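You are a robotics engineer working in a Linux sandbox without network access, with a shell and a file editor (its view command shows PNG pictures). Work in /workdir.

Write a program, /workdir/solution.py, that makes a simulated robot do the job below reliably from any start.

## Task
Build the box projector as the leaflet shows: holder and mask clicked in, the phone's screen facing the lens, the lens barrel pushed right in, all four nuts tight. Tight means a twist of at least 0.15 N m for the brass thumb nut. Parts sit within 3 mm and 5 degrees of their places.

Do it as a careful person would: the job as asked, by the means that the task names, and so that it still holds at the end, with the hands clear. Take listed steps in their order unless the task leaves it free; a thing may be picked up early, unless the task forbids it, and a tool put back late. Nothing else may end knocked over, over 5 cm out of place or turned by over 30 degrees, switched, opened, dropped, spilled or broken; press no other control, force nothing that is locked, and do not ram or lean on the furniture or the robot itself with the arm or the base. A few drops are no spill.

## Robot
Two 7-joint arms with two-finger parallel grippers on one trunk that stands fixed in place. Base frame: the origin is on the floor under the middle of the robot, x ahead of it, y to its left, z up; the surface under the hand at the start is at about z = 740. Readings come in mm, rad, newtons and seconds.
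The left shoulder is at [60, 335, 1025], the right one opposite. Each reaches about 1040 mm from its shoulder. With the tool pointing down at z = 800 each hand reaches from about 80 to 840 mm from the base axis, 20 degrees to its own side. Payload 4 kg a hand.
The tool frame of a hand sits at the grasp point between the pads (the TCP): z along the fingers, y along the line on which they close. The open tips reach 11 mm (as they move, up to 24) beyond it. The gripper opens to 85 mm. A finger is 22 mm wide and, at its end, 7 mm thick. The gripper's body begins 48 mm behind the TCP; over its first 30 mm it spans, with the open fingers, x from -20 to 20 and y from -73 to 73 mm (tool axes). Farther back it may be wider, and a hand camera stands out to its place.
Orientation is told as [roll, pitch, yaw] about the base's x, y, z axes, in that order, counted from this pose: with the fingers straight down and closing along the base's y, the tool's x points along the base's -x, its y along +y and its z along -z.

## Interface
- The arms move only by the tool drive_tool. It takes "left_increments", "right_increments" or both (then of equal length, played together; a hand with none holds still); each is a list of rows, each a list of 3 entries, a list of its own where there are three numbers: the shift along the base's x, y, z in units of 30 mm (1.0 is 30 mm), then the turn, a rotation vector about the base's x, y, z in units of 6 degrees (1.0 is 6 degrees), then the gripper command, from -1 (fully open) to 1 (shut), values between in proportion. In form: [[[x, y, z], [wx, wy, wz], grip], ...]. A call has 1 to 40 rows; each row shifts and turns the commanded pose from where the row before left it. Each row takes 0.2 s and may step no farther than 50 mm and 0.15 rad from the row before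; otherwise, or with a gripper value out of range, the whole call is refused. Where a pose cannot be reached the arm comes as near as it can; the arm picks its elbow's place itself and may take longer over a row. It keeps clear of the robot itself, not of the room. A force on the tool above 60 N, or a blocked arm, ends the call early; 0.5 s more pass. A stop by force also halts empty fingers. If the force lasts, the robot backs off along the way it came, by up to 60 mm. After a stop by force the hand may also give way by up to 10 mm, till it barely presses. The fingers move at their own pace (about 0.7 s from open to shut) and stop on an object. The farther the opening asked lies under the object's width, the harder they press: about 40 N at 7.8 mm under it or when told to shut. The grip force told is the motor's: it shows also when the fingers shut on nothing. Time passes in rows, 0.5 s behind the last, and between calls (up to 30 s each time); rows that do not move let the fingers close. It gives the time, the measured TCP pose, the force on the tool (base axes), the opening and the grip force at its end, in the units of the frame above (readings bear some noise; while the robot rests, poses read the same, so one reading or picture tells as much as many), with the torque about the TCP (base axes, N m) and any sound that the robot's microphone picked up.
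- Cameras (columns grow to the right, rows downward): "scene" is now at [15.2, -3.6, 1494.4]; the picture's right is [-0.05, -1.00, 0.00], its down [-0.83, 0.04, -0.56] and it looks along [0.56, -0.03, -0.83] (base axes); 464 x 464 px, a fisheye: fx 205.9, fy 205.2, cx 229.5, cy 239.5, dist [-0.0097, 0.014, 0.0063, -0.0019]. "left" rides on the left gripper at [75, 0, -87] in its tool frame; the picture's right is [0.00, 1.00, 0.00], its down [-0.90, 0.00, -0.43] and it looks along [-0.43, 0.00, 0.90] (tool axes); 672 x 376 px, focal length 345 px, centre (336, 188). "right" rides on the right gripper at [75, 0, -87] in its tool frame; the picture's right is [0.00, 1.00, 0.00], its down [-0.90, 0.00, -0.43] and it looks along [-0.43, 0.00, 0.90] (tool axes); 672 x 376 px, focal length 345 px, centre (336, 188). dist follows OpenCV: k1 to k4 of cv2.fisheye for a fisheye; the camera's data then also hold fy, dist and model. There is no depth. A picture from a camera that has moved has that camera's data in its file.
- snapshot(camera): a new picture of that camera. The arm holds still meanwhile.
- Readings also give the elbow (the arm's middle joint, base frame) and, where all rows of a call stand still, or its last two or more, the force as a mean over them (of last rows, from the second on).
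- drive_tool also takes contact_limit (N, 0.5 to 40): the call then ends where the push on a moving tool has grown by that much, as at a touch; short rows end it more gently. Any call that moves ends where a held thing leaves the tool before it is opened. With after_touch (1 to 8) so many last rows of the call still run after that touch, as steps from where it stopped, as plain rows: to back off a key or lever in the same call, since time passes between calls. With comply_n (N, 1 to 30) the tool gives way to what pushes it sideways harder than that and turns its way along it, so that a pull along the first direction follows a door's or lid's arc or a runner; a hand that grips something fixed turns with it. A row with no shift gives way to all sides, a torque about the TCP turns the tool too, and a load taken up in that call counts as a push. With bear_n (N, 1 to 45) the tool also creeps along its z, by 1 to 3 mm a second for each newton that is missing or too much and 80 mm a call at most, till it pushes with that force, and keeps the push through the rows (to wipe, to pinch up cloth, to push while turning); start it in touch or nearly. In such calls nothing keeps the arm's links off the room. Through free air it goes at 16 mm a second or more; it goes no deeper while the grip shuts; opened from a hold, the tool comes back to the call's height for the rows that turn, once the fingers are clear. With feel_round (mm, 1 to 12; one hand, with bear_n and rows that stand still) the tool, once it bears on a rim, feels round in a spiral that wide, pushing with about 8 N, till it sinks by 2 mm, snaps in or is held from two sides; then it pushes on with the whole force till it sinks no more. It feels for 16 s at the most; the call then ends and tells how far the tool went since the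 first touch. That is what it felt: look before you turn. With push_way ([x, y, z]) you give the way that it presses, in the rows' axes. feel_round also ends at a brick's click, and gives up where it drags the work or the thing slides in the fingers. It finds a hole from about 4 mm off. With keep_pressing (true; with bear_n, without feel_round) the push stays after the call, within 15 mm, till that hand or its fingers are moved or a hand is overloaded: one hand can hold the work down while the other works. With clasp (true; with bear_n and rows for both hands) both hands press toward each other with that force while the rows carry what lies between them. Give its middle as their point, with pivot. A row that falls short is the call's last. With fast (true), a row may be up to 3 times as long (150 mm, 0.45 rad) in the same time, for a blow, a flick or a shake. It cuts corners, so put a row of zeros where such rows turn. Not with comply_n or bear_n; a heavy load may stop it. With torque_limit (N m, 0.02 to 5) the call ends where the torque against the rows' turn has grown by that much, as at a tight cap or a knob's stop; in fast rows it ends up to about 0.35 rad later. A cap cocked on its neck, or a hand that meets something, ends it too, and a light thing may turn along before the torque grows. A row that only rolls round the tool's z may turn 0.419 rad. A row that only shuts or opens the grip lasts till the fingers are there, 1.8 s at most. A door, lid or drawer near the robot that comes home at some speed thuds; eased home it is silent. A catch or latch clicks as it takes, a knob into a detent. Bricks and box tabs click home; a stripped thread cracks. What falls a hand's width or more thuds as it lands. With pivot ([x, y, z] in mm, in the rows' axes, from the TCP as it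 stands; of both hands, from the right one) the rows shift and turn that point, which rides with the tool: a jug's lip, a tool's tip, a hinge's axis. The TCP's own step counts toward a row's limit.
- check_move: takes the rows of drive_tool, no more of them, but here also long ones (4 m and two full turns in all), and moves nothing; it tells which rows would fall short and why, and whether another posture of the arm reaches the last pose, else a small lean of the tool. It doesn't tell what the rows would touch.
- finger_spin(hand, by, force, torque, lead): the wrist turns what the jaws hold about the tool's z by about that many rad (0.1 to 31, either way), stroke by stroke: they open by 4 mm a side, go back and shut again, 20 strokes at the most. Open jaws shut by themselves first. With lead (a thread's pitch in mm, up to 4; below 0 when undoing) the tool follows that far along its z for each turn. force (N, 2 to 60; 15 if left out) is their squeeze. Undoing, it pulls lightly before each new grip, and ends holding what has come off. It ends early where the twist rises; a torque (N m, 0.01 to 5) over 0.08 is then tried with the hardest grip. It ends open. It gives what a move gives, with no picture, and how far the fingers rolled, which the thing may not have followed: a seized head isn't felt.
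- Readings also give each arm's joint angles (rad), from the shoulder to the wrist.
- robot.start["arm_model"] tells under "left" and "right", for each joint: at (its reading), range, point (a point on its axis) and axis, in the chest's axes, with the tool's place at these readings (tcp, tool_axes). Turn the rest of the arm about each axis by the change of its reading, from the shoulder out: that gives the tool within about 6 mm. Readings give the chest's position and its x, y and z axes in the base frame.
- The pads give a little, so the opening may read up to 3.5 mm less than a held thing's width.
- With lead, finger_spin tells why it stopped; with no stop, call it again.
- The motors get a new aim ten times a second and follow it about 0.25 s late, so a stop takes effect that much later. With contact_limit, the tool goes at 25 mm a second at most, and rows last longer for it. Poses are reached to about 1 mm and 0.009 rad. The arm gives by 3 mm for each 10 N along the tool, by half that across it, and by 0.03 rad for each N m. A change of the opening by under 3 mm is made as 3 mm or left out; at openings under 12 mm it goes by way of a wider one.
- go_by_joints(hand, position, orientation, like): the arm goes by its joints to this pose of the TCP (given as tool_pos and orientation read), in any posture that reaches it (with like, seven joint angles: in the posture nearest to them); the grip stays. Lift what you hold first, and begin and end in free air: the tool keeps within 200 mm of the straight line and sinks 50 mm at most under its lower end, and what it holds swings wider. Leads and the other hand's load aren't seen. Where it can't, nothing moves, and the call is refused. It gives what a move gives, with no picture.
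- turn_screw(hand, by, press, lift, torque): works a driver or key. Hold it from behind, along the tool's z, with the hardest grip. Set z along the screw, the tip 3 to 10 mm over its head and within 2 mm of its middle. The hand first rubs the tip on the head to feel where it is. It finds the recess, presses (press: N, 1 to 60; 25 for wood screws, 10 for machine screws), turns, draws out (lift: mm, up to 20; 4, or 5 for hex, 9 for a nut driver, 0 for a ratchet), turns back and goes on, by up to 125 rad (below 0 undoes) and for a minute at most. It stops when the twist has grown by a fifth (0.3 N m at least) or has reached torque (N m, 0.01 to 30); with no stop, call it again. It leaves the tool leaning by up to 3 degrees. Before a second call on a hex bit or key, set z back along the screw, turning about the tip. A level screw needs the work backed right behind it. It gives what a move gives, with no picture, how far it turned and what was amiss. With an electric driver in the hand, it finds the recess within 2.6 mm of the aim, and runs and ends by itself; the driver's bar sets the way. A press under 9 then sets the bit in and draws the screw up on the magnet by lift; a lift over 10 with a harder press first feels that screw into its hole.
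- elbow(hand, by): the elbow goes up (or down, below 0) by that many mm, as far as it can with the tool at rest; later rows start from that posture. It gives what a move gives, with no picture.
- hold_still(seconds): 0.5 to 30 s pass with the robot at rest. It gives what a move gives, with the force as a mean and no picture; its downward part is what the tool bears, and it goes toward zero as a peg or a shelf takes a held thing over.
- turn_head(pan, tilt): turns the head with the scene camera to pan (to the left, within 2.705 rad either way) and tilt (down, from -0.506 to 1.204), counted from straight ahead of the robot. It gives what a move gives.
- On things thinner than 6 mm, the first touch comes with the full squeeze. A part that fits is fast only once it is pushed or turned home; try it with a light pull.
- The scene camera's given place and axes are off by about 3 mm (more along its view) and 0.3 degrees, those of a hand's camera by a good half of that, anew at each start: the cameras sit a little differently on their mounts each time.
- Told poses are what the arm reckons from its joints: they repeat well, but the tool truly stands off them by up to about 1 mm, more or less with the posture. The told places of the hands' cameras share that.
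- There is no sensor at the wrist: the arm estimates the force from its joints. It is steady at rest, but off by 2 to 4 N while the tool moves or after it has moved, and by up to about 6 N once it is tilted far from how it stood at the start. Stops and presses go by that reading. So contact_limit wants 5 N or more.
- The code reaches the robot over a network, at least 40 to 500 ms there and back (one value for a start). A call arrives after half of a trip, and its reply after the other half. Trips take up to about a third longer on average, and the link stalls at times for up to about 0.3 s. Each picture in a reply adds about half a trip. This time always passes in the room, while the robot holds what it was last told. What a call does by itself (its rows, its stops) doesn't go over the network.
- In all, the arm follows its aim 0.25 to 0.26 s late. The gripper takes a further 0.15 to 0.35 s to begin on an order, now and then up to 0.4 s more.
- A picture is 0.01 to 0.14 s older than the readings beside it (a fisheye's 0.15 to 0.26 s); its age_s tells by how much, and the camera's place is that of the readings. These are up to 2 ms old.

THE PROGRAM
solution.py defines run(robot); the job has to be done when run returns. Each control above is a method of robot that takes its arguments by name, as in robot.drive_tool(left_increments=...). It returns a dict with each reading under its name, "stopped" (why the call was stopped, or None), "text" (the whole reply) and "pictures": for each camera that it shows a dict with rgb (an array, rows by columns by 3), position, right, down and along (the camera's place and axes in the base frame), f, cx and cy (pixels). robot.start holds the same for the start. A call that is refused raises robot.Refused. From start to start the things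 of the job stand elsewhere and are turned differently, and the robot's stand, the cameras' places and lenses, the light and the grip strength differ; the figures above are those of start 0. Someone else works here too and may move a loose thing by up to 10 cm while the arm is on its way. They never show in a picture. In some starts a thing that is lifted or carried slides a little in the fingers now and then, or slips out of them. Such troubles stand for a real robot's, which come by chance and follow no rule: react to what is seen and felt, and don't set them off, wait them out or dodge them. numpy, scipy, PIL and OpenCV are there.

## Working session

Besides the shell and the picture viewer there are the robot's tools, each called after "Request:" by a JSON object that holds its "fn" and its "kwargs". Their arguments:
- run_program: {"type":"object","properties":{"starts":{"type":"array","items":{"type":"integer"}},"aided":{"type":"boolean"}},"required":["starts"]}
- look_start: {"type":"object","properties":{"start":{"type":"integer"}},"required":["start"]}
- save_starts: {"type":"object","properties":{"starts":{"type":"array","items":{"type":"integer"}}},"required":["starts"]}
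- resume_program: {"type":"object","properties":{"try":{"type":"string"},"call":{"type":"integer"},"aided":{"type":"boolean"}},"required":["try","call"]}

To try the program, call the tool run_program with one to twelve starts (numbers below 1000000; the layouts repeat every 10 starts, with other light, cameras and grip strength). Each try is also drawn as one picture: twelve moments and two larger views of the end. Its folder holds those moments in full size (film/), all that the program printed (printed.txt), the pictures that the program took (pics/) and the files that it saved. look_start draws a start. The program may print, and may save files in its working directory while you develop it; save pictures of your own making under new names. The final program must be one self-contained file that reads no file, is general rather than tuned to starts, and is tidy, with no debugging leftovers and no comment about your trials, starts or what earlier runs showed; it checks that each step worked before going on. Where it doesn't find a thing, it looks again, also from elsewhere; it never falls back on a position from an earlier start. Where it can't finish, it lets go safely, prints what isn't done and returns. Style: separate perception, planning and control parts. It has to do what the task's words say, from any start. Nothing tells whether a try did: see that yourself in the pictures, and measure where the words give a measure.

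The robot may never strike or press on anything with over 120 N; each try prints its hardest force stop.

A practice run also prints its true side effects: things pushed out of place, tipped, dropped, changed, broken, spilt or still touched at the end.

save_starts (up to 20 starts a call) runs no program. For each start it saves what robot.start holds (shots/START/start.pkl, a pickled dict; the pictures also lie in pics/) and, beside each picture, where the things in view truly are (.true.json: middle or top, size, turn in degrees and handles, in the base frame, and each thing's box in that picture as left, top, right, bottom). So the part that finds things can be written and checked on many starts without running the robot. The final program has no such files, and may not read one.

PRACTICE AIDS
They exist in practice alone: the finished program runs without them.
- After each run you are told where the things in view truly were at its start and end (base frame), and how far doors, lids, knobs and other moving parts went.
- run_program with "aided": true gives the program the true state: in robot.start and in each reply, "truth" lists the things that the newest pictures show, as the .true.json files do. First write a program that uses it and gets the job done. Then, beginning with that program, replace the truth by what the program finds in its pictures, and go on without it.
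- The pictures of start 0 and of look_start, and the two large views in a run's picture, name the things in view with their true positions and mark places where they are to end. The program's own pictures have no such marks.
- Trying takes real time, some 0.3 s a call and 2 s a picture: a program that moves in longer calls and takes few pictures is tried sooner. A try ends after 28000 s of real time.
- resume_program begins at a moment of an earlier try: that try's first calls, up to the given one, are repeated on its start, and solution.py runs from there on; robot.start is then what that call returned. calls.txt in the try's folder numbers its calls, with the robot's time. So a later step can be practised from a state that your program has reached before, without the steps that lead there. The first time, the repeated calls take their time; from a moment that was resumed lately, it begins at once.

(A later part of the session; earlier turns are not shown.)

Request:
{"fn": "resume_program", "kwargs": {"try": "012_start0", "call": 524, "aided": true}}

```text
start 0: the program ran to its end; ended at 1598 s after 221 calls; force stops 0; side effects: none; picture: runs/013_start0/film.png
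truly, at the start (base frame, mm): white phone middle [715.0, -50.0, 778.0], turned 180.0 degrees; grooved corner post middle [394.0, 454.0, 750.0], turned -84.0 degrees; grooved corner post middle [410.0, 411.0, 780.0], turned 63.0 degrees; grooved corner post middle [539.0, 504.0, 789.0], turned 108.0 degrees; grooved corner post middle [342.0, 140.0, 780.0], turned 80.0 degrees; long blue panel middle [736.0, -280.0, 787.0], turned -90.0 degrees; long blue panel middle [692.0, -280.0, 787.0], turned -90.0 degrees; plain red panel middle [646.0, -310.0, 787.0], turned -90.0 degrees; red lens panel middle [575.0, -310.0, 787.0], turned -90.0 degrees; lens barrel middle [511.0, -170.0, 782.0], turned -90.0 degrees; projector lid middle [662.0, 377.0, 761.0], turned -90.0 degrees; teal phone holder middle [710.0, 130.0, 765.0], turned 0.0 degrees; black light mask middle [492.0, -310.0, 790.0], turned 0.0 degrees; brass thumb nut middle [480.0, 266.0, 756.0], turned -54.0 degrees; brass thumb nut middle [526.0, 323.0, 756.0], turned 13.0 degrees; brass thumb nut middle [645.0, 204.0, 756.0], turned -167.0 degrees
truly, at the end (base frame, mm): grooved corner post middle [490.0, 155.0, 798.0], turned 90.0 degrees; grooved corner post middle [490.0, -41.0, 798.0], turned 0.0 degrees; grooved corner post middle [630.0, -41.0, 798.0], turned 180.0 degrees; long blue panel middle [388.0, 99.0, 742.0], turned -100.0 degrees; red lens panel middle [561.0, -41.0, 799.0], turned -180.0 degrees; lens barrel middle [561.0, -38.0, 798.0], turned -1.0 degrees; projector lid middle [561.0, 57.0, 850.0], turned -90.0 degrees; brass thumb nut middle [490.0, 155.0, 849.0], turned 25.0 degrees; brass thumb nut middle [526.0, 324.0, 756.0], turned 13.0 degrees; brass thumb nut middle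 [630.0, 155.0, 849.0], turned -75.0 degrees; brass thumb nut middle [688.0, 234.0, 756.0], turned 107.0 degrees; projector base middle [560.0, 57.0, 798.0], turned -90.0 degrees; projector parts board middle [610.0, 56.0, 754.0], turned -90.0 degrees; projector leaflet middle [872.0, 63.0, 873.0], turned -89.0 degrees
```

```bash
cd /workdir; ls; ls dev runs; wc -l dev/*.py; cd runs/013_start0; ls | head -80; grep -v '  \. \|STATE\|anchor' log.txt | sed 's/aim-tool.*//; s/  */ /g' | cut -c1-170; grep heard log.txt
```

```text
dev
pics
runs
shots
solution.py
start0
dev:
build.py
common.py
devlog.py
e1.py
e2.py
e3.py
e4.py
e5.py
lib0.py
lib1.py
me.pkl
mock.py
s1_geometry.py
s2_kit.py
s3_perception.py
s4_planning.py
s5_control.py
t2.py
t3.py
t_ba.py
t_base.py
t_plan.py
v.py
x1.py
x2.py
x3.py
x_common.py
x_state.py

runs:
002_start1
003_start0
004_start0
005_start0
006_start0
007_start0
007_start1
007_start2
007_start3
007_start4
007_start5
007_start6
007_start7
007_start8
007_start9
009_start0
010_start0
011_start0
012_start0
013_start0
   10 dev/build.py
   52 dev/common.py
   29 dev/devlog.py
    8 dev/e1.py
   43 dev/e2.py
   23 dev/e3.py
   18 dev/e4.py
   36 dev/e5.py
   41 dev/lib0.py
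   62 dev/lib1.py
   38 dev/mock.py
  240 dev/s1_geometry.py
  210 dev/s2_kit.py
  214 dev/s3_perception.py
  304 dev/s4_planning.py
  125 dev/s5_control.py
   11 dev/t2.py
   17 dev/t3.py
   38 dev/t_ba.py
   32 dev/t_base.py
   22 dev/t_plan.py
   22 dev/v.py
   24 dev/x1.py
   31 dev/x2.py
   35 dev/x3.py
   99 dev/x_common.py
    8 dev/x_state.py
 1792 total
calls.txt
film
film.png
log.txt
pics
printed.txt
solution.py
v000.pkl
v001.pkl
v002.pkl
v003.pkl
v004.pkl
v005.pkl
v006.pkl
v007.pkl
v008.pkl
v009.pkl
v010.pkl
v011.pkl
v012.pkl
v013.pkl
v014.pkl
v015.pkl
v016.pkl
v017.pkl
v018.pkl
v019.pkl
v020.pkl
v021.pkl
v022.pkl
v023.pkl
v024.pkl
v025.pkl
v026.pkl
v027.pkl
v028.pkl
v029.pkl
v030.pkl
v031.pkl
v032.pkl
[6 920] fit red [-0.06 0.5 -0.02 -0.04 -0.01 -0.06] q 0.72 145 [0.05 0.05 0.05 0.09 0.05 0.03]
[9 924] fit red [-0.04 0.48 -0.01 -0.12 -0. -0.02] q 0.70 286 [0.05 0.05 0.05 0.08 0.05 0.03]
[11 928] gripped 4.0 4
[18 941] inhand 2 [ 0.52 0.32 0.39 -0.42 -0.12 -0.16] q 0.82 283 [0.06 0.06 0.06 0.07 0.05 0.07]
[18 941] held at [ 0.94 1.1 84.1 -0.3 -0.28 -0.07] [-97.06 1.1 122.1 ] truth (array([-97., 2., 122.]), -180.0, 0)
[20 948] feel1 part [ 0.47 0.37 8.01 0.04 -0.05 0.01] F [ 1.5 1.01 -1.1 ] 
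[21 951] feel2 part [ 0.08 0.31 -0.3 -0.07 -0.05 -0.04] F [ 2.49 -0.01 6.1 ] 
[26 958] released truth (array([-98., 1., 38.]), -180.0, 0)
[31 968] fit barrel [ 0.13 0.4 -1.59 -0.02 0. 0.11] q 0.88 142 [0.03 0.05 0.14 0.15 0.5 0.08]
[34 972] fit barrel [-0.12 0.38 -1.29 -0.13 0. 0.08] q 0.88 280 [0.03 0.05 0.1 0.14 0.5 0.07]
[36 977] gripped 56.8 57
[43 989] inhand 2 [ 0.06 -0.07 0.22 0. 0.16 -0.09] q 0.78 171 [0.05 0.05 0.02 0.1 0.29 0.12]
[43 989] held at [44.24 -0.9 0.36 -0.12 0.02 -0.1 ] [139.24 -0.9 38.36] truth (array([140., 0., 39.]), 0.0, 90)
[47 997] PROBE [0. 2.5 0. ] from [37.34 3.23 0.06] part [31.76 2.83 -0.5 -0.01 -0.1 -0.36] F [ 5.1 2.11 -0.59] 
[52 1004] PROBE [0. 1.5 0. ] from [36.84 1.69 -0.04] part [29.84 1.68 -0.15 -0.12 0.02 -0.1 ] F [ 1.1 0.4 -0.4] 
[57 1011] PROBE [0. 0. 2.5] from [37.84 0.38 2.26] part [31.75 0.45 2.42 -0.12 -0.04 -0.04] F [3. 0.4 0.1] 
[62 1018] PROBE [0. 0. 1.5] from [37.54 -0.08 2.15] part [31.55 0.35 1.32 -0.12 -0.04 -0.04] F [ 4.4 0.31 -0.19] 
[67 1025] PROBE [ 0. 0. -1.5] from [38.34 0.33 -1.34] part [30.34 0.42 -1.95 -0.01 0.02 -0.13] F [0.9 1.7 0.41] 
[72 1032] PROBE [0 0 0] from [37.84 0.39 -0.14] part [30.44 0.32 0.05 -0.01 0.02 -0.13] F [ 2.7 1.71 -1.49] 
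[76 1038] push 30.0 part [30.94 0.32 0.35 -0.01 0.02 -0.13] F [ 1.8 0.71 -0.9 ] 
[78 1041] push 24.0 part [24.94 0.71 -0.46 -0.01 0.02 -0.13] F [ 1.8 2.2 -0.69] 
[80 1044] push 18.0 part [19.24 0. -0.27 -0.01 0.02 -0.13] F [ 2.6 2.2 -0.19] 
[82 1047] push 12.0 part [13.64 0.59 -0.37 -0.01 0.02 -0.13] F [3.2 1.1 0.61] 
[84 1050] push 6.0 part [ 7.14 0.24 0.12 -0.12 0.02 -0.1 ] F [ 1.7 1.41 -0.89] 
[86 1053] push 2.0 part [ 3.84 0.48 -0.38 -0.01 0.02 -0.13] F [ 0.8 0.8 -0.8] 
[88 1056] push -2.0 part [-0.96 0.43 -0.09 -0.12 0.02 -0.1 ] F [ 0.6 1.71 -1.89] 
[90 1059] push -6.0 part [-1.77 0.67 -0.58 -0.01 -0.38 -0.13] F [ 5.3 1.11 -0.99] 
[92 1062] push -10.0 part [-2.14 0.53 -0.67 -0.12 -0.56 -0.1 ] F [ 9.9 -0.09 0.51] 
[94 1065] push -14.0 part [-3.51 0.87 -1.12 -0.17 -0.67 -0.2 ] F [13.5 -0.28 1.21] 
[95 1066] back part [-2.71 0.47 -1.12 -0.17 -0.67 -0.2 ] F [ 0.8 1.01 -1.4 ] 
[98 1067] inhand 2 [-0.21 0.03 0.25 0. 0.86 -0.11] q 0.86 139 [0.05 0.04 0.04 0.1 0.29 0.11]
[98 1067] held at [-0.19 0.78 -0.85 -0.17 0.2 -0.3 ] [94.81 0.78 37.15] truth (array([93., 1., 38.]), 0.0, 90)
[103 1076] released truth (array([94., 1., 37.]), 0.0, 90)
[110 1098] fit lid [ 2.35 -0.56 -0.16 0.57 0.17 -0.05] q 0.83 171 [0.09 0.04 0.07 0.06 0.05 0.04]
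[113 1102] fit lid [ 2.73 -0.54 -0.19 0.52 0.26 -0.06] q 0.82 326 [0.08 0.03 0.05 0.05 0.04 0.04]
[115 1107] gripped 19.9 18
[123 1118] inhand 2 [-1.93 -0.68 -0.14 -0.11 -0.13 0.09] q 0.76 401 [0.05 0.13 0.05 0.05 0.04 0.05]
[123 1118] held at [-1.43 -0.76 17.71 0.02 -0.38 -0.08] [ -1.43 -0.76 106.71] truth (array([ -4., 0., 107.]), -90.0, 1)
[127 1125] PROBE [2.5 0. 0. ] from [ 2.56 0.09 13.02] part [ 2.76 0.21 9.82 0.19 0.13 -0.19] F [-0. -0.5 7.5] 
[132 1132] PROBE [1.5 0. 0. ] from [ 1.16 -0.14 12.52] part [ 1.46 0.26 5.82 0.08 0.13 -0.08] F [-0.1 -1.1 0.5] 
[137 1139] PROBE [0. 1.5 0. ] from [ 0.26 1.56 12.62] part [ 0.36 1.7 9.92 0.19 0.13 -0.08] F [ 0.9 -1.2 3.9] 
[140 1144] feel2 part [ 0.17 0.55 -0.28 0.08 0.13 0.04] F [-0.4 -2.39 9.1 ] 
[145 1151] released truth (array([-2., 1., 89.]), -90.0, 0)
[150 1160] fit n0 [ 1.23 0.19 -1.68 0.21 0.28 0.01] q 1.00 81 [0.14 0.05 0.35 0.33 0.35 4. ]
[153 1164] fit n0 [ 1.33 0.01 -1.06 0.02 0.38 -0.01] q 0.89 161 [0.12 0.05 0.24 0.31 0.33 4. ]
[155 1168] gripped 24.9 24.5
[162 1177] inhand 2 [-0.16 -0.24 0.89 0.13 0.16 -0. ] q 0.71 82 [0.13 0.09 0.04 0.3 0.25 0.31]
[162 1177] held at [-1.24 -0.19 13.52 0.05 0.07 0.22] [-99.24 -70.19 101.52] truth (array([-101., -70., 102.]), -114.0, 0)
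[166 1184] PROBE [2 0 0] from [ 2.26 -0.19 9.32] part [1.06 0.23 4.72 0.1 0.32 0.34] F [-2.9 -2.2 8.7] 
[171 1192] PROBE [1.3 0. 0. ] from [0.95 0.13 8.42] part [1.2 0.24 4.72 0.13 0.21 0.22] F [-0.2 -1. 7.3] 
[176 1198] PROBE [0. 1.3 0. ] from [0.15 0.93 8.62] part [0.38 1.21 5.11 0.3 0.02 0.22] F [-0.3 -1.4 8. ] 
[181 1205] PROBE [0 0 0] from [0.15 0.43 8.62] part [0.25 0.03 4.82 0.11 0.08 0.22] F [ 0.2 -1.09 7.6 ] 
[184 1210] feel2 part [-0.15 0.43 4.82 0.11 0.08 0.22] F [ 1.1 -1.4 0.5] 
[186 1212] (array([-100., -70., 93.]), -116.0, 0)
[187 1272] spin part [ -0.58 -0.11 2.82 -0.34 -1.03 -70.88] F [ 1.2 -0.3 0.9] 
[187 1272] None ['fingers rolled: 13.788', 'strokes: 5']
[188 1272] (array([-100., -70., 91.]), 172.0, 0)
[189 1345] spin part [ -0.99 -0.58 1.72 -0.18 -0.24 -71.57] F [ 0.1 -0.2 1.8] 
[189 1345] None ['fingers rolled: 15.708', 'strokes: 6']
[190 1345] (array([-100., -70., 89.]), -11.0, 0)
[191 1385] spin part [ 0.64 -1.23 1.53 -0.74 -0.18 24.92] F [ 1.8 -0.4 0. ] 
[191 1385] the twist at the wrist rose to the torque asked for ['fingers rolled: 5.603', 'strokes: 4', 'stopped: the twist at the wrist rose to the torque asked for']
[192 1385] (array([-100., -70., 88.]), 25.0, 0)
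[198 1404] fit n2 [ 0.37 0.48 -1.55 -0.17 -0.92 0.03] q 0.93 81 [0.15 0.06 0.36 0.34 0.35 4. ]
[201 1407] fit n2 [ 0.24 0.47 -1.18 -0.45 -0.43 0. ] q 0.87 162 [0.12 0.05 0.23 0.31 0.32 4. ]
[203 1411] gripped 24.9 24.5
[210 1422] inhand 2 [-0. -0.66 -0.65 -0.88 0.27 -0.01] q 0.75 85 [0.13 0.1 0.04 0.3 0.24 0.32]
[210 1422] held at [ 0.46 -1.45 12.57 -0.94 0.14 -0.28] [-97.54 68.55 100.57] truth (array([-99., 70., 102.]), 102.0, 1)
[212 1427] feel2 part [ 0. -0.64 3.47 0.05 0.05 0.18] F [ 0.4 -0.9 1.8] 
[214 1429] (array([-100., 70., 93.]), 103.0, 0)
[215 1494] spin part [ 0.6 0.17 1.59 -1.11 -2.53 169.76] F [-0.6 0.7 0.2] 
[215 1494] None ['fingers rolled: 15.882', 'strokes: 6']
[216 1494] (array([-100., 70., 91.]), -89.0, 0)
[217 1555] spin part [ 0.62 0.43 0.18 -2.65 -1.51 169.59] F [ 0.1 -0.6 0.7] 
[217 1555] None ['fingers rolled: 12.566', 'strokes: 5']
[218 1555] (array([-100., 70., 89.]), -91.0, 0)
[219 1596] spin part [ -0.41 0.38 -0.03 0.89 0.3 -107.06] F [-0.5 -0.4 0.6] 
[219 1596] the twist at the wrist rose to the torque asked for ['fingers rolled: 5.428', 'strokes: 4', 'stopped: the twist at the wrist rose to the torque asked for']
[220 1596] (array([-100., 70., 88.]), -75.0, 0)
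[221 1598] real 1392.4439888000488
```

```bash
cd /workdir/dev; cat s1_geometry.py s2_kit.py
```

```text
"""Builds the box projector with two arms. Lengths are mm, poses are 4 x 4 matrices."""
import functools
import itertools
import math
from dataclasses import dataclass, field

import cv2
import numpy as np
from scipy import ndimage
from scipy.spatial.transform import Rotation

# ======================================================================================
# Geometry
# ======================================================================================

X, Y, Z = np.eye(3)
TOOL_DOWN = np.diag([-1.0, 1.0, -1.0])


class Trouble(Exception):
    """A step did not work."""


def unit(v):
    return v / np.maximum(np.linalg.norm(v, axis=-1, keepdims=True), 1e-9)


def turn(axis, degrees):
    return Rotation.from_rotvec(np.asarray(axis, float) * math.radians(degrees)).as_matrix()


def pose_of(place=(0, 0, 0), axes=None):
    pose = np.eye(4)
    pose[:3, 3] = place
    if axes is not None:
        pose[:3, :3] = axes
    return pose


def inverse(pose):
    return pose_of(-pose[:3, :3].T @ pose[:3, 3], pose[:3, :3].T)


def apply(pose, points):
    return np.asarray(points, float) @ pose[:3, :3].T + pose[:3, 3]


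def shifted(pose, shift):
    return pose_of(pose[:3, 3] + shift, pose[:3, :3])


def turned(pose, rotation, about=None):
    """The pose turned in the room about a point (its own origin if none is given)."""
    about = pose[:3, 3] if about is None else about
    return pose_of(about + rotation @ (pose[:3, 3] - about), rotation @ pose[:3, :3])


def nudged(pose, change, axes=np.eye(3)):
    """The pose after a shift (mm) and a turn (degrees) that are given along the axes."""
    rotation = Rotation.from_rotvec(axes @ np.radians(change[3:])).as_matrix()
    return pose_of(pose[:3, 3] + axes @ change[:3], rotation @ pose[:3, :3])


def difference(pose, start):
    """The shift (mm) and turn (degrees) that lead from start to pose."""
    rotation = Rotation.from_matrix(pose[:3, :3] @ start[:3, :3].T).as_rotvec()
    return np.r_[pose[:3, 3] - start[:3, 3], np.degrees(rotation)]


def apart(a, b):
    change = difference(a, b)
    return np.linalg.norm(change[:3]), np.linalg.norm(change[3:])


def between(start, end, step=10.0, angle=5.0):
    """Poses along the straight way from start (left out) to end."""
    change = difference(end, start)
    count = max(1, math.ceil(max(np.linalg.norm(change[:3]) / step, np.linalg.norm(change[3:]) / angle)))
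    changes = np.arange(1, count + 1)[:, None] / count * change
    poses = np.tile(start, (count, 1, 1))
    poses[:, :3, 3] += changes[:, :3]
    poses[:, :3, :3] = Rotation.from_rotvec(np.radians(changes[:, 3:])).as_matrix() @ start[:3, :3]
    return list(poses)


def along(poses, step=10.0, angle=5.0):
    """Poses along the straight ways from one pose to the next."""
    return np.array([poses[0], *(p for a, b in zip(poses, poses[1:]) for p in between(a, b, step, angle))])


def tool_axes(yaw, tilt):
    """Fingers down, then tilted about the closing line (camera upward) and turned about z."""
    return turn(Z, yaw) @ turn(Y, tilt) @ TOOL_DOWN


def box(x, y, z):
    """A box from three ranges; a single number stands for a width about zero."""
    return np.array([(-r / 2, r / 2) if np.isscalar(r) else sorted(r) for r in (x, y, z)], float).T


def outline(corners, step=2.5):
    """Points and directions along a closed line."""
    corners = np.asarray(corners, float)
    pieces = []
    for a, b in zip(corners, np.roll(corners, -1, axis=0)):
        count = max(1, round(np.linalg.norm(b - a) / step))
        share = (np.arange(count)[:, None] + 0.5) / count
        pieces.append(np.c_[a + share * (b - a), np.tile(unit(b - a), (count, 1))])
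    return np.vstack(pieces)


def rectangle(x, y, z, step=2.5):
    (x0, y0, _), (x1, y1, _) = box(x, y, 0)
    return outline([(x0, y0, z), (x1, y0, z), (x1, y1, z), (x0, y1, z)], step)


def circle(centre, diameter, axis=2):
    count = int(np.clip(diameter * 1.5, 16, 64))
    angle = np.arange(count) * 2 * np.pi / count
    u, v = np.eye(3)[(axis + 1) % 3], np.eye(3)[(axis + 2) % 3]
    cos, sin = np.cos(angle)[:, None], np.sin(angle)[:, None]
    return np.c_[centre + diameter / 2 * (cos * u + sin * v), cos * v - sin * u]


def sharp_edges(boxes, step=2.5):
    """Points and directions along those edges of the boxes that are edges of their union."""
    boxes = np.array(boxes)
    found = []
    for corners, w in itertools.product(boxes, range(3)):
        u, v = (w + 1) % 3, (w + 2) % 3
        length = corners[1, w] - corners[0, w]
        count = max(1, round(length / step))
        for i, j in itertools.product((0, 1), repeat=2):
            points = np.zeros((count, 3))
            points[:, w] = corners[0, w] + (np.arange(count) + 0.5) * length / count
            points[:, u], points[:, v] = corners[i, u], corners[j, v]
            filled = 0
            for du, dv in itertools.product((-0.05, 0.05), repeat=2):
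                probe = (points + du * np.eye(3)[u] + dv * np.eye(3)[v])[:, None]
                filled += ((probe > boxes[:, 0]) & (probe < boxes[:, 1])).all(2).any(1)
            found.append(np.c_[points, np.tile(np.eye(3)[w], (count, 1))][filled == 1])
    return np.vstack(found)


def disc_boxes(diameter, height):
    """Boxes that fill most of a cylinder about z."""
    return [box(diameter * math.cos(a), diameter * math.sin(a), height) for a in np.radians([15, 35, 55, 75])]


def corners_of(boxes):
    picks = np.array(list(itertools.product((0, 1), repeat=3)))
    return np.asarray(boxes)[:, picks, np.arange(3)].reshape(-1, 3)


def parting(offsets, axes, halves, other_halves):
    """The gaps of pairs of boxes along the turned boxes' axes and across pairs of edges."""
    own = axes.transpose(0, 2, 1)
    crossed = np.cross(np.eye(3)[None, :, None], own[:, None]).reshape(-1, 9, 3)
    lines = np.concatenate([own, crossed], 1)
    length = np.linalg.norm(lines, axis=2)
    gap = (np.abs(lines @ offsets[..., None]) - np.abs(lines) @ other_halves[..., None]
           - np.abs(lines @ axes) @ halves[..., None])[..., 0]
    return np.where(length > 0.01, gap / np.maximum(length, 0.01), -np.inf).max(1)


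class Solid:
    """Boxes in a frame of their own."""

    def __init__(self, boxes, pose):
        self.boxes = np.array(boxes)
        self.pose = pose
        self.back = inverse(pose)
        self.centres = self.boxes.mean(1)
        self.halves = (self.boxes[:, 1] - self.boxes[:, 0]) / 2
        low, high = self.boxes[:, 0].min(0), self.boxes[:, 1].max(0)
        self.middle, self.extent = (low + high) / 2, (high - low) / 2

    def corners(self, pose=np.eye(4)):
        return apply(pose @ self.pose, corners_of(self.boxes))

    def gap(self, other, ways, enough=25.0):
        """The least gap to the other solid while this one is carried through the poses; below 0 in overlap."""
        local = other.back @ ways @ self.pose
        axes, places = local[:, :3, :3], local[:, :3, 3]
        rough = np.abs(axes @ self.middle + places - other.middle) - np.abs(axes) @ self.extent - other.extent
        near = rough.max(1) < enough
        if not near.any():
            return enough
        axes, places = axes[near], places[near]
        turned_over = axes.transpose(0, 2, 1)
        offsets = (self.centres @ turned_over + places[:, None])[:, :, None] - other.centres
        gaps = (np.abs(offsets) - (self.halves @ np.abs(turned_over))[:, :, None] - other.halves).max(3)
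        k, m, n = np.nonzero(gaps < enough)
        if len(k) == 0:
            return enough
        finer = parting(offsets[k, m, n], axes[k], self.halves[m], other.halves[n])
        return min(enough, np.maximum(gaps[k, m, n], finer).min())

    def hides(self, points, eye, slack=0.3):
        """Which of the points cannot be seen from the eye."""
        start = apply(self.back, points)
        ray = unit(apply(self.back, eye) - start)
        ray[np.abs(ray) < 1e-6] = 1e-6
        a = (self.boxes[:, 0] + slack - start[:, None]) / ray[:, None]
        b = (self.boxes[:, 1] - slack - start[:, None]) / ray[:, None]
        enter, leave = np.minimum(a, b).max(2), np.maximum(a, b).min(2)
        return ((enter < leave) & (leave > 0) & (enter < np.linalg.norm(eye - points, axis=1)[:, None])).any(1)


# The gripper, in the tool frame.

CAMERA_AT = np.array([75.0, 0.0, -87.0])
CAMERA_ALONG = np.array([-0.43, 0.0, 0.903])
FULL_OPENING = 85.0


def tip_reach(opening):
    """How far the tips stand beyond the TCP; they swing forward as they shut."""
    return math.sqrt(57.5 ** 2 - (opening / 2 - 5.7) ** 2) - 33.0


def finger_boxes(opening):
    tip, half = tip_reach(opening), opening / 2
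    boxes = []
    for side in (-1, 1):
        for width, inner, outer, rear, front in ((22, 0, 7.5, 39, 0), (27, 1, 14, 48, 26), (27, 3, 22, 54, 33),
                                                 (27, 10, 32, 60, 41)):
            boxes.append(box(width, (side * (half + inner), side * (half + outer)), (tip - rear, tip - front)))
        for share in np.linspace(0, 1, 5):
            y, z = 13.2 + share * (half - 5.7), -77.5 + share * (tip + 33)
            boxes.append(box(39, (side * (y - 7), side * (y + 7)), (z - 7, z + 7)))
    return boxes


def hand_boxes(opening):
    knuckles = max(opening / 2 + 31, 62)
    return finger_boxes(opening) + [
        box(28, 2 * knuckles, (-92, tip_reach(opening) - 58)), box(44, 90, (-80, -62)),
        box(76, 60, (-150, -80)), box(60, 86, (-150, -80)), box(92, 70, (-340, -150)), box(70, 92, (-340, -150)),
        box((64, 100), 48, (-116, -80)), box((30, 70), 12, (-125, -100)), box((30, 74), 100, (-195, -148))]


# ======================================================================================
# The kit: its parts, and their places in the frame of the base plate
# (origin in the middle of its top, x along the arrow, z up)
# ======================================================================================

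class Shape:
    """Boxes for bulk, and edges to look for: point, direction, which side is brighter (0: either)."""

    def __init__(self, boxes, edges=None, drums=()):
        self.boxes = np.array(boxes)
        self.edges = edges if edges is not None else lit(sharp_edges(boxes))
        self.drums = drums

    def edges_from(self, eye):
        """The fixed edges and the flanks of the drums (axis, diameter, middle, length) as the eye sees them."""
        edges = [self.edges]
        for axis, diameter, middle, length in self.drums:
            line = np.eye(3)[axis]
            toward = (eye - middle) * (1 - line)
            cos = diameter / 2 / max(np.linalg.norm(toward), 1e-6)
            steps = np.linspace(-0.4, 0.4, max(5, int(length / 2.5)))[:, None] * length * line
            for side in (-1, 1) if cos < 0.9 else ():
                out = cos * unit(toward) + side * math.sqrt(1 - cos ** 2) * np.cross(line, unit(toward))
                edges.append(np.c_[middle + diameter / 2 * out + steps, np.tile([*line, 0], (len(steps), 1))])
        return np.vstack(edges)


def lit(edges, inside=0):
    return np.c_[edges, np.full(len(edges), inside)]


def around(centre, width):
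    return centre - width / 2, centre + width / 2


SIGNS = list(itertools.product((-1, 1), repeat=2))
RODS = [(98.0 * a, 70.0 * b) for a, b in SIGNS]
ROD_TOP, BOARD_TOP, TABLE_TOP = 87.0, -12.0, -21.0
ARROW = [(40, -4), (62, -4), (62, -11), (78, 0), (62, 11), (62, 4), (40, 4)]
BOARD = box(900, (-100, 200), (TABLE_TOP, BOARD_TOP))
HALF_TURNS = [np.eye(3), turn(X, 180), turn(Y, 180), turn(Z, 180)]
END_FOR_END = [np.eye(3), turn(Z, 180)]


def base_shape():
    holes = [rectangle(around(x, 20.8), around(y, 20.8), 0) for x, y in RODS]
    holes += [rectangle(around(-62, 12), around(y, 12), 0, 2) for y in (-36, 36)]
    holes += [rectangle(around(12, 5.3), 56, 0), outline([(x, y, 0) for x, y in ARROW])]
    rods = [box(around(x, 6), around(y, 6), (0, ROD_TOP)) for x, y in RODS]
    edges = np.vstack([lit(rectangle(228, 172, 0, 4), 1), lit(np.vstack(holes), -1)])
    return Shape([box(228, 172, (BOARD_TOP, 0)), *rods], edges)


def holder_shape():
    boxes = [box(26, 96, (-7.5, -1.5))]
    for side in (-1, 1):
        boxes += [box((side * 7.1, side * 13), 96, (-1.5, 15.5)), box(11.6, around(36 * side, 11.6), (-15.5, -7.5))]
    return Shape(boxes)


def mask_shape():
    boxes = [box(5, 120, (-32, -18)), box(5, 120, (28, 40)), box(5, 55.6, (-40, -32))]
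    return Shape(boxes + [box(5, (side * 41, side * 60), (-18, 28)) for side in (-1, 1)])


def post_shape():
    corners = [box((a * 3.8, a * 10), (b * 3.8, b * 10), 80) for a, b in SIGNS]
    edges = sharp_edges([*corners, box(11, 11, 80)], 2.0)
    flared = (np.abs(edges[:, 2]) < 39) & (np.abs(edges[:, :2]).min(1) < 9)
    bore = [rectangle(6.8, 6.8, z, 2.0) for z in (-40, 40)]
    return Shape([box(20, 20, 80)], lit(np.vstack([edges[~flared], *bore])))


def rounded(length, height, radius, x):
    """The outline of a plate across x with round corners."""
    arc = [(math.cos(a), math.sin(a)) for a in np.radians([0, 45, 90])]
    return outline([(x, a * (length / 2 - radius * (1 - c)), b * (height / 2 - radius * (1 - s)))
                    for a, b in ((1, 1), (-1, 1), (-1, -1), (1, -1)) for c, s in arc[::a * b]], 3.0)


def plate_shape(width, length, height, radius, boxes=(), edges=()):
    cuts = [(0, 2 * radius), (0.6 * radius, 0.6 * radius), (2 * radius, 0)]
    return Shape([box(width, length - dy, height - dz) for dy, dz in cuts] + list(boxes),
                 np.vstack([*(lit(rounded(length, height, radius, x)) for x in around(0, width)), *edges]),
                 [(0, 2 * radius, (0, a * (length / 2 - radius), b * (height / 2 - radius)), width) for a, b in SIGNS])


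def lens_panel_shape():
    rims = [lit(circle((x, 0, 0), 61, 0)) for x in (-7, 7)]
    return plate_shape(4, 128, 76, 3, [b[:, ::-1] for b in disc_boxes(61, 14)], rims)


def phone_shape():
    return plate_shape(8, 124, 58, 7, edges=[lit(rounded(119.6, 53.6, 5, 4), -1)])


def barrel_shape():
    boxes = [b[:, ::-1] for b in disc_boxes(50, (-24, 10)) + disc_boxes(57, (10, 24))]
    rims = [circle((-24, 0, 0), 50, 0), circle((10, 0, 0), 57, 0), circle((24, 0, 0), 57, 0)]
    return Shape(boxes, lit(np.vstack(rims)), [(0, 50, (-7, 0, 0), 34), (0, 57, (17, 0, 0), 14)])


def lid_shape():
    rim = rectangle(224, 168, -8, 4)
    rim = rim[(np.abs(rim[:, 0]) < 106) | (np.abs(rim[:, 1]) < 78)]
    holes = [circle((x, y, -8), 7.5) for x, y in RODS]
    handle = box(60, 18, (-8, 12))
    return Shape([box(224, 168, (-12, -8)), handle],
                 np.vstack([lit(rim, 1), lit(np.vstack(holes), -1), lit(sharp_edges([handle], 3.0))]))


def nut_shape():
    rims = [circle((0, 0, z), diameter) for z, diameter in ((7, 24.3), (-4, 24.3), (7, 6.4), (-7, 6.4))]
    return Shape(disc_boxes(24.6, (-4, 7)) + disc_boxes(16, 14), lit(np.vstack(rims)), [(2, 24.6, (0, 0, 1.5), 11)])


@dataclass
class Grip:
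    """The jaws close along an axis of the part, on a point; the tips reach one of the bites beyond it."""
    axis: int
    width: float
    point: tuple
    bites: tuple
    cost: float = 0.0


@dataclass(eq=False)
class Kind:
    """A sort of part. rests: how it may be set down between two grasps, the most useful way first."""
    name: str
    shape: Shape
    colour: str
    symmetries: list
    grips: list
    count: int = 1
    racks: list = field(default_factory=list)
    rests: list = field(default_factory=list)


def plate_grips(width, height, bite, offsets):
    return [Grip(0, width, (0, side * y, height), (bite,), (y / 25) ** 2) for y in offsets for side in (-1, 1)[:1 + (y > 0)]]


def in_rack(x, y, z, yaw=-90):
    return pose_of((x, y, z), turn(Z, yaw))


def spins(axis, step, flips=(np.eye(3),)):
    return [turn(axis, angle) @ flip for flip in flips for angle in range(0, 360, step)]


BASE = base_shape()
HOLDER = Kind("holder", holder_shape(), "teal", END_FOR_END,
              plate_grips(26, 8, 7, (0, 14, 28)) + [Grip(2, 23, (0, y, 4), (8, 5), 1) for y in (0, -12, 12)],
              rests=[np.eye(3), turn(X, 90)])
PHONE = Kind("phone", phone_shape(), "white", [np.eye(3)], plate_grips(8, 18, 9, (0, 15, 30, 45)), racks=[in_rack(105, 155, 17)])
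MASK = Kind("mask", mask_shape(), "black", END_FOR_END, plate_grips(5, 34, 9, (0, 15)), racks=[in_rack(365, -68, 29)])
POST = Kind("post", post_shape(), "brown", spins(Z, 90, HALF_TURNS[:2]),
            [Grip(0, 20, (0, 0, z), bites, cost) for z, bites, cost in ((27, (10,), 0), (20, (7, 5), 0.5), (5, (7, 5), 1))],
            4, rests=[np.eye(3)])
BLUE = Kind("blue panel", plate_shape(4, 184, 76, 3), "blue", HALF_TURNS, plate_grips(4, 27, 10, (0, 20, 40)), 2,
            [in_rack(335, 132, 26), in_rack(335, 176, 26)])
RED = Kind("plain red panel", plate_shape(4, 128, 76, 3), "red", HALF_TURNS, plate_grips(4, 27, 10, (0, 15)), racks=[in_rack(365, 86, 26)])
LENS = Kind("lens panel", lens_panel_shape(), "red", END_FOR_END, plate_grips(14, 27, 10, (0,)), racks=[in_rack(365, 15, 26)])
BARREL = Kind("lens barrel", barrel_shape(), "grey", spins(X, 30), [Grip(1, 57, (25, 0, 0), (7,))], racks=[in_rack(225, -49, 21)])
LID = Kind("lid", lid_shape(), "red", END_FOR_END, [Grip(1, 18, (0, 0, 5), (7,))], rests=[np.eye(3)])
NUT = Kind("nut", nut_shape(), "brass", spins(Z, 15), [Grip(1, 24.5, (0, 0, 1), (4.5,)), Grip(1, 24.5, (0, 0, 1), (1,), 2)],
           4, rests=[np.eye(3)])


@dataclass(eq=False)
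class Seat:
    """A place for a part. It goes in against `way`, over the last `depth` mm, and is pushed home with `force`."""
    kind: Kind
    pose: np.ndarray
    depth: float = 0.0
    force: float = 0.0
    way: np.ndarray = field(default_factory=Z.copy)
    tilt: float = 80.0


def leaflet_steps():
    """The seats, in the leaflet's order."""
    corners = [(98, 70), (-98, 70), (98, -70), (-98, -70)]
    return [Seat(HOLDER, pose_of((-62, 0, 7.3)), 8, 25, tilt=31),
            Seat(PHONE, pose_of((-62, 0, 35.5)), 17, 10),
            Seat(MASK, pose_of((12, 0, 32)), 8, 25, tilt=31),
            *(Seat(POST, pose_of((x, y, 37)), 90, 10, tilt=31) for x, y in corners),
            *(Seat(BLUE, pose_of((0, y, 38), turn(Z, 90)), 77, 10) for y in (70, -70)),
            Seat(LENS, pose_of((98, 0, 38)), 77, 10),
            Seat(RED, pose_of((-98, 0, 38)), 77, 10),
            Seat(BARREL, pose_of((95, 0, 38)), 34, 25, X),
            Seat(LID, pose_of((0, 0, 89)), 10, 10, tilt=31),
            *(Seat(NUT, pose_of((x, y, 88)), 6, 5, tilt=1) for x, y in corners)]


def fixtures():
    """The table, the parts board with its racks, the base plate and the leaflet."""
    racks = [box((-123, -27), around(150, 26), (BOARD_TOP, -3.5)), box(around(365, 100), around(-68, 22), (BOARD_TOP, -3.5)),
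             box(around(105, 136), around(155, 25), (BOARD_TOP, 7)), box(around(225, 44), around(-47, 42), (BOARD_TOP, 2))]
    racks += [box(around(-244 - 56 * k, 32), around(-60, 32), (BOARD_TOP, -4)) for k in range(4)]
    for x, y, half in ((335, 132, 87), (335, 176, 87), (365, 86, 59), (365, 15, 59)):
        racks += [box(around(x + side * half, 21), around(y, 21), (BOARD_TOP, 4)) for side in (-1, 1)]
    racks += [box((a * 90, a * 122), (b * 62, b * 94), (BOARD_TOP, -4)) for a, b in SIGNS]
    return {"table": Solid([box(3000, 3000, (TABLE_TOP - 100, TABLE_TOP)), BOARD], np.eye(4)),
            "racks": Solid(racks, np.eye(4)),
            "base": Solid(BASE.boxes, np.eye(4)),
            "leaflet": Solid([box(424, (0, 30), (-8, 298))], pose_of((-8, 217, -11), turn(X, -29.5)))}
```

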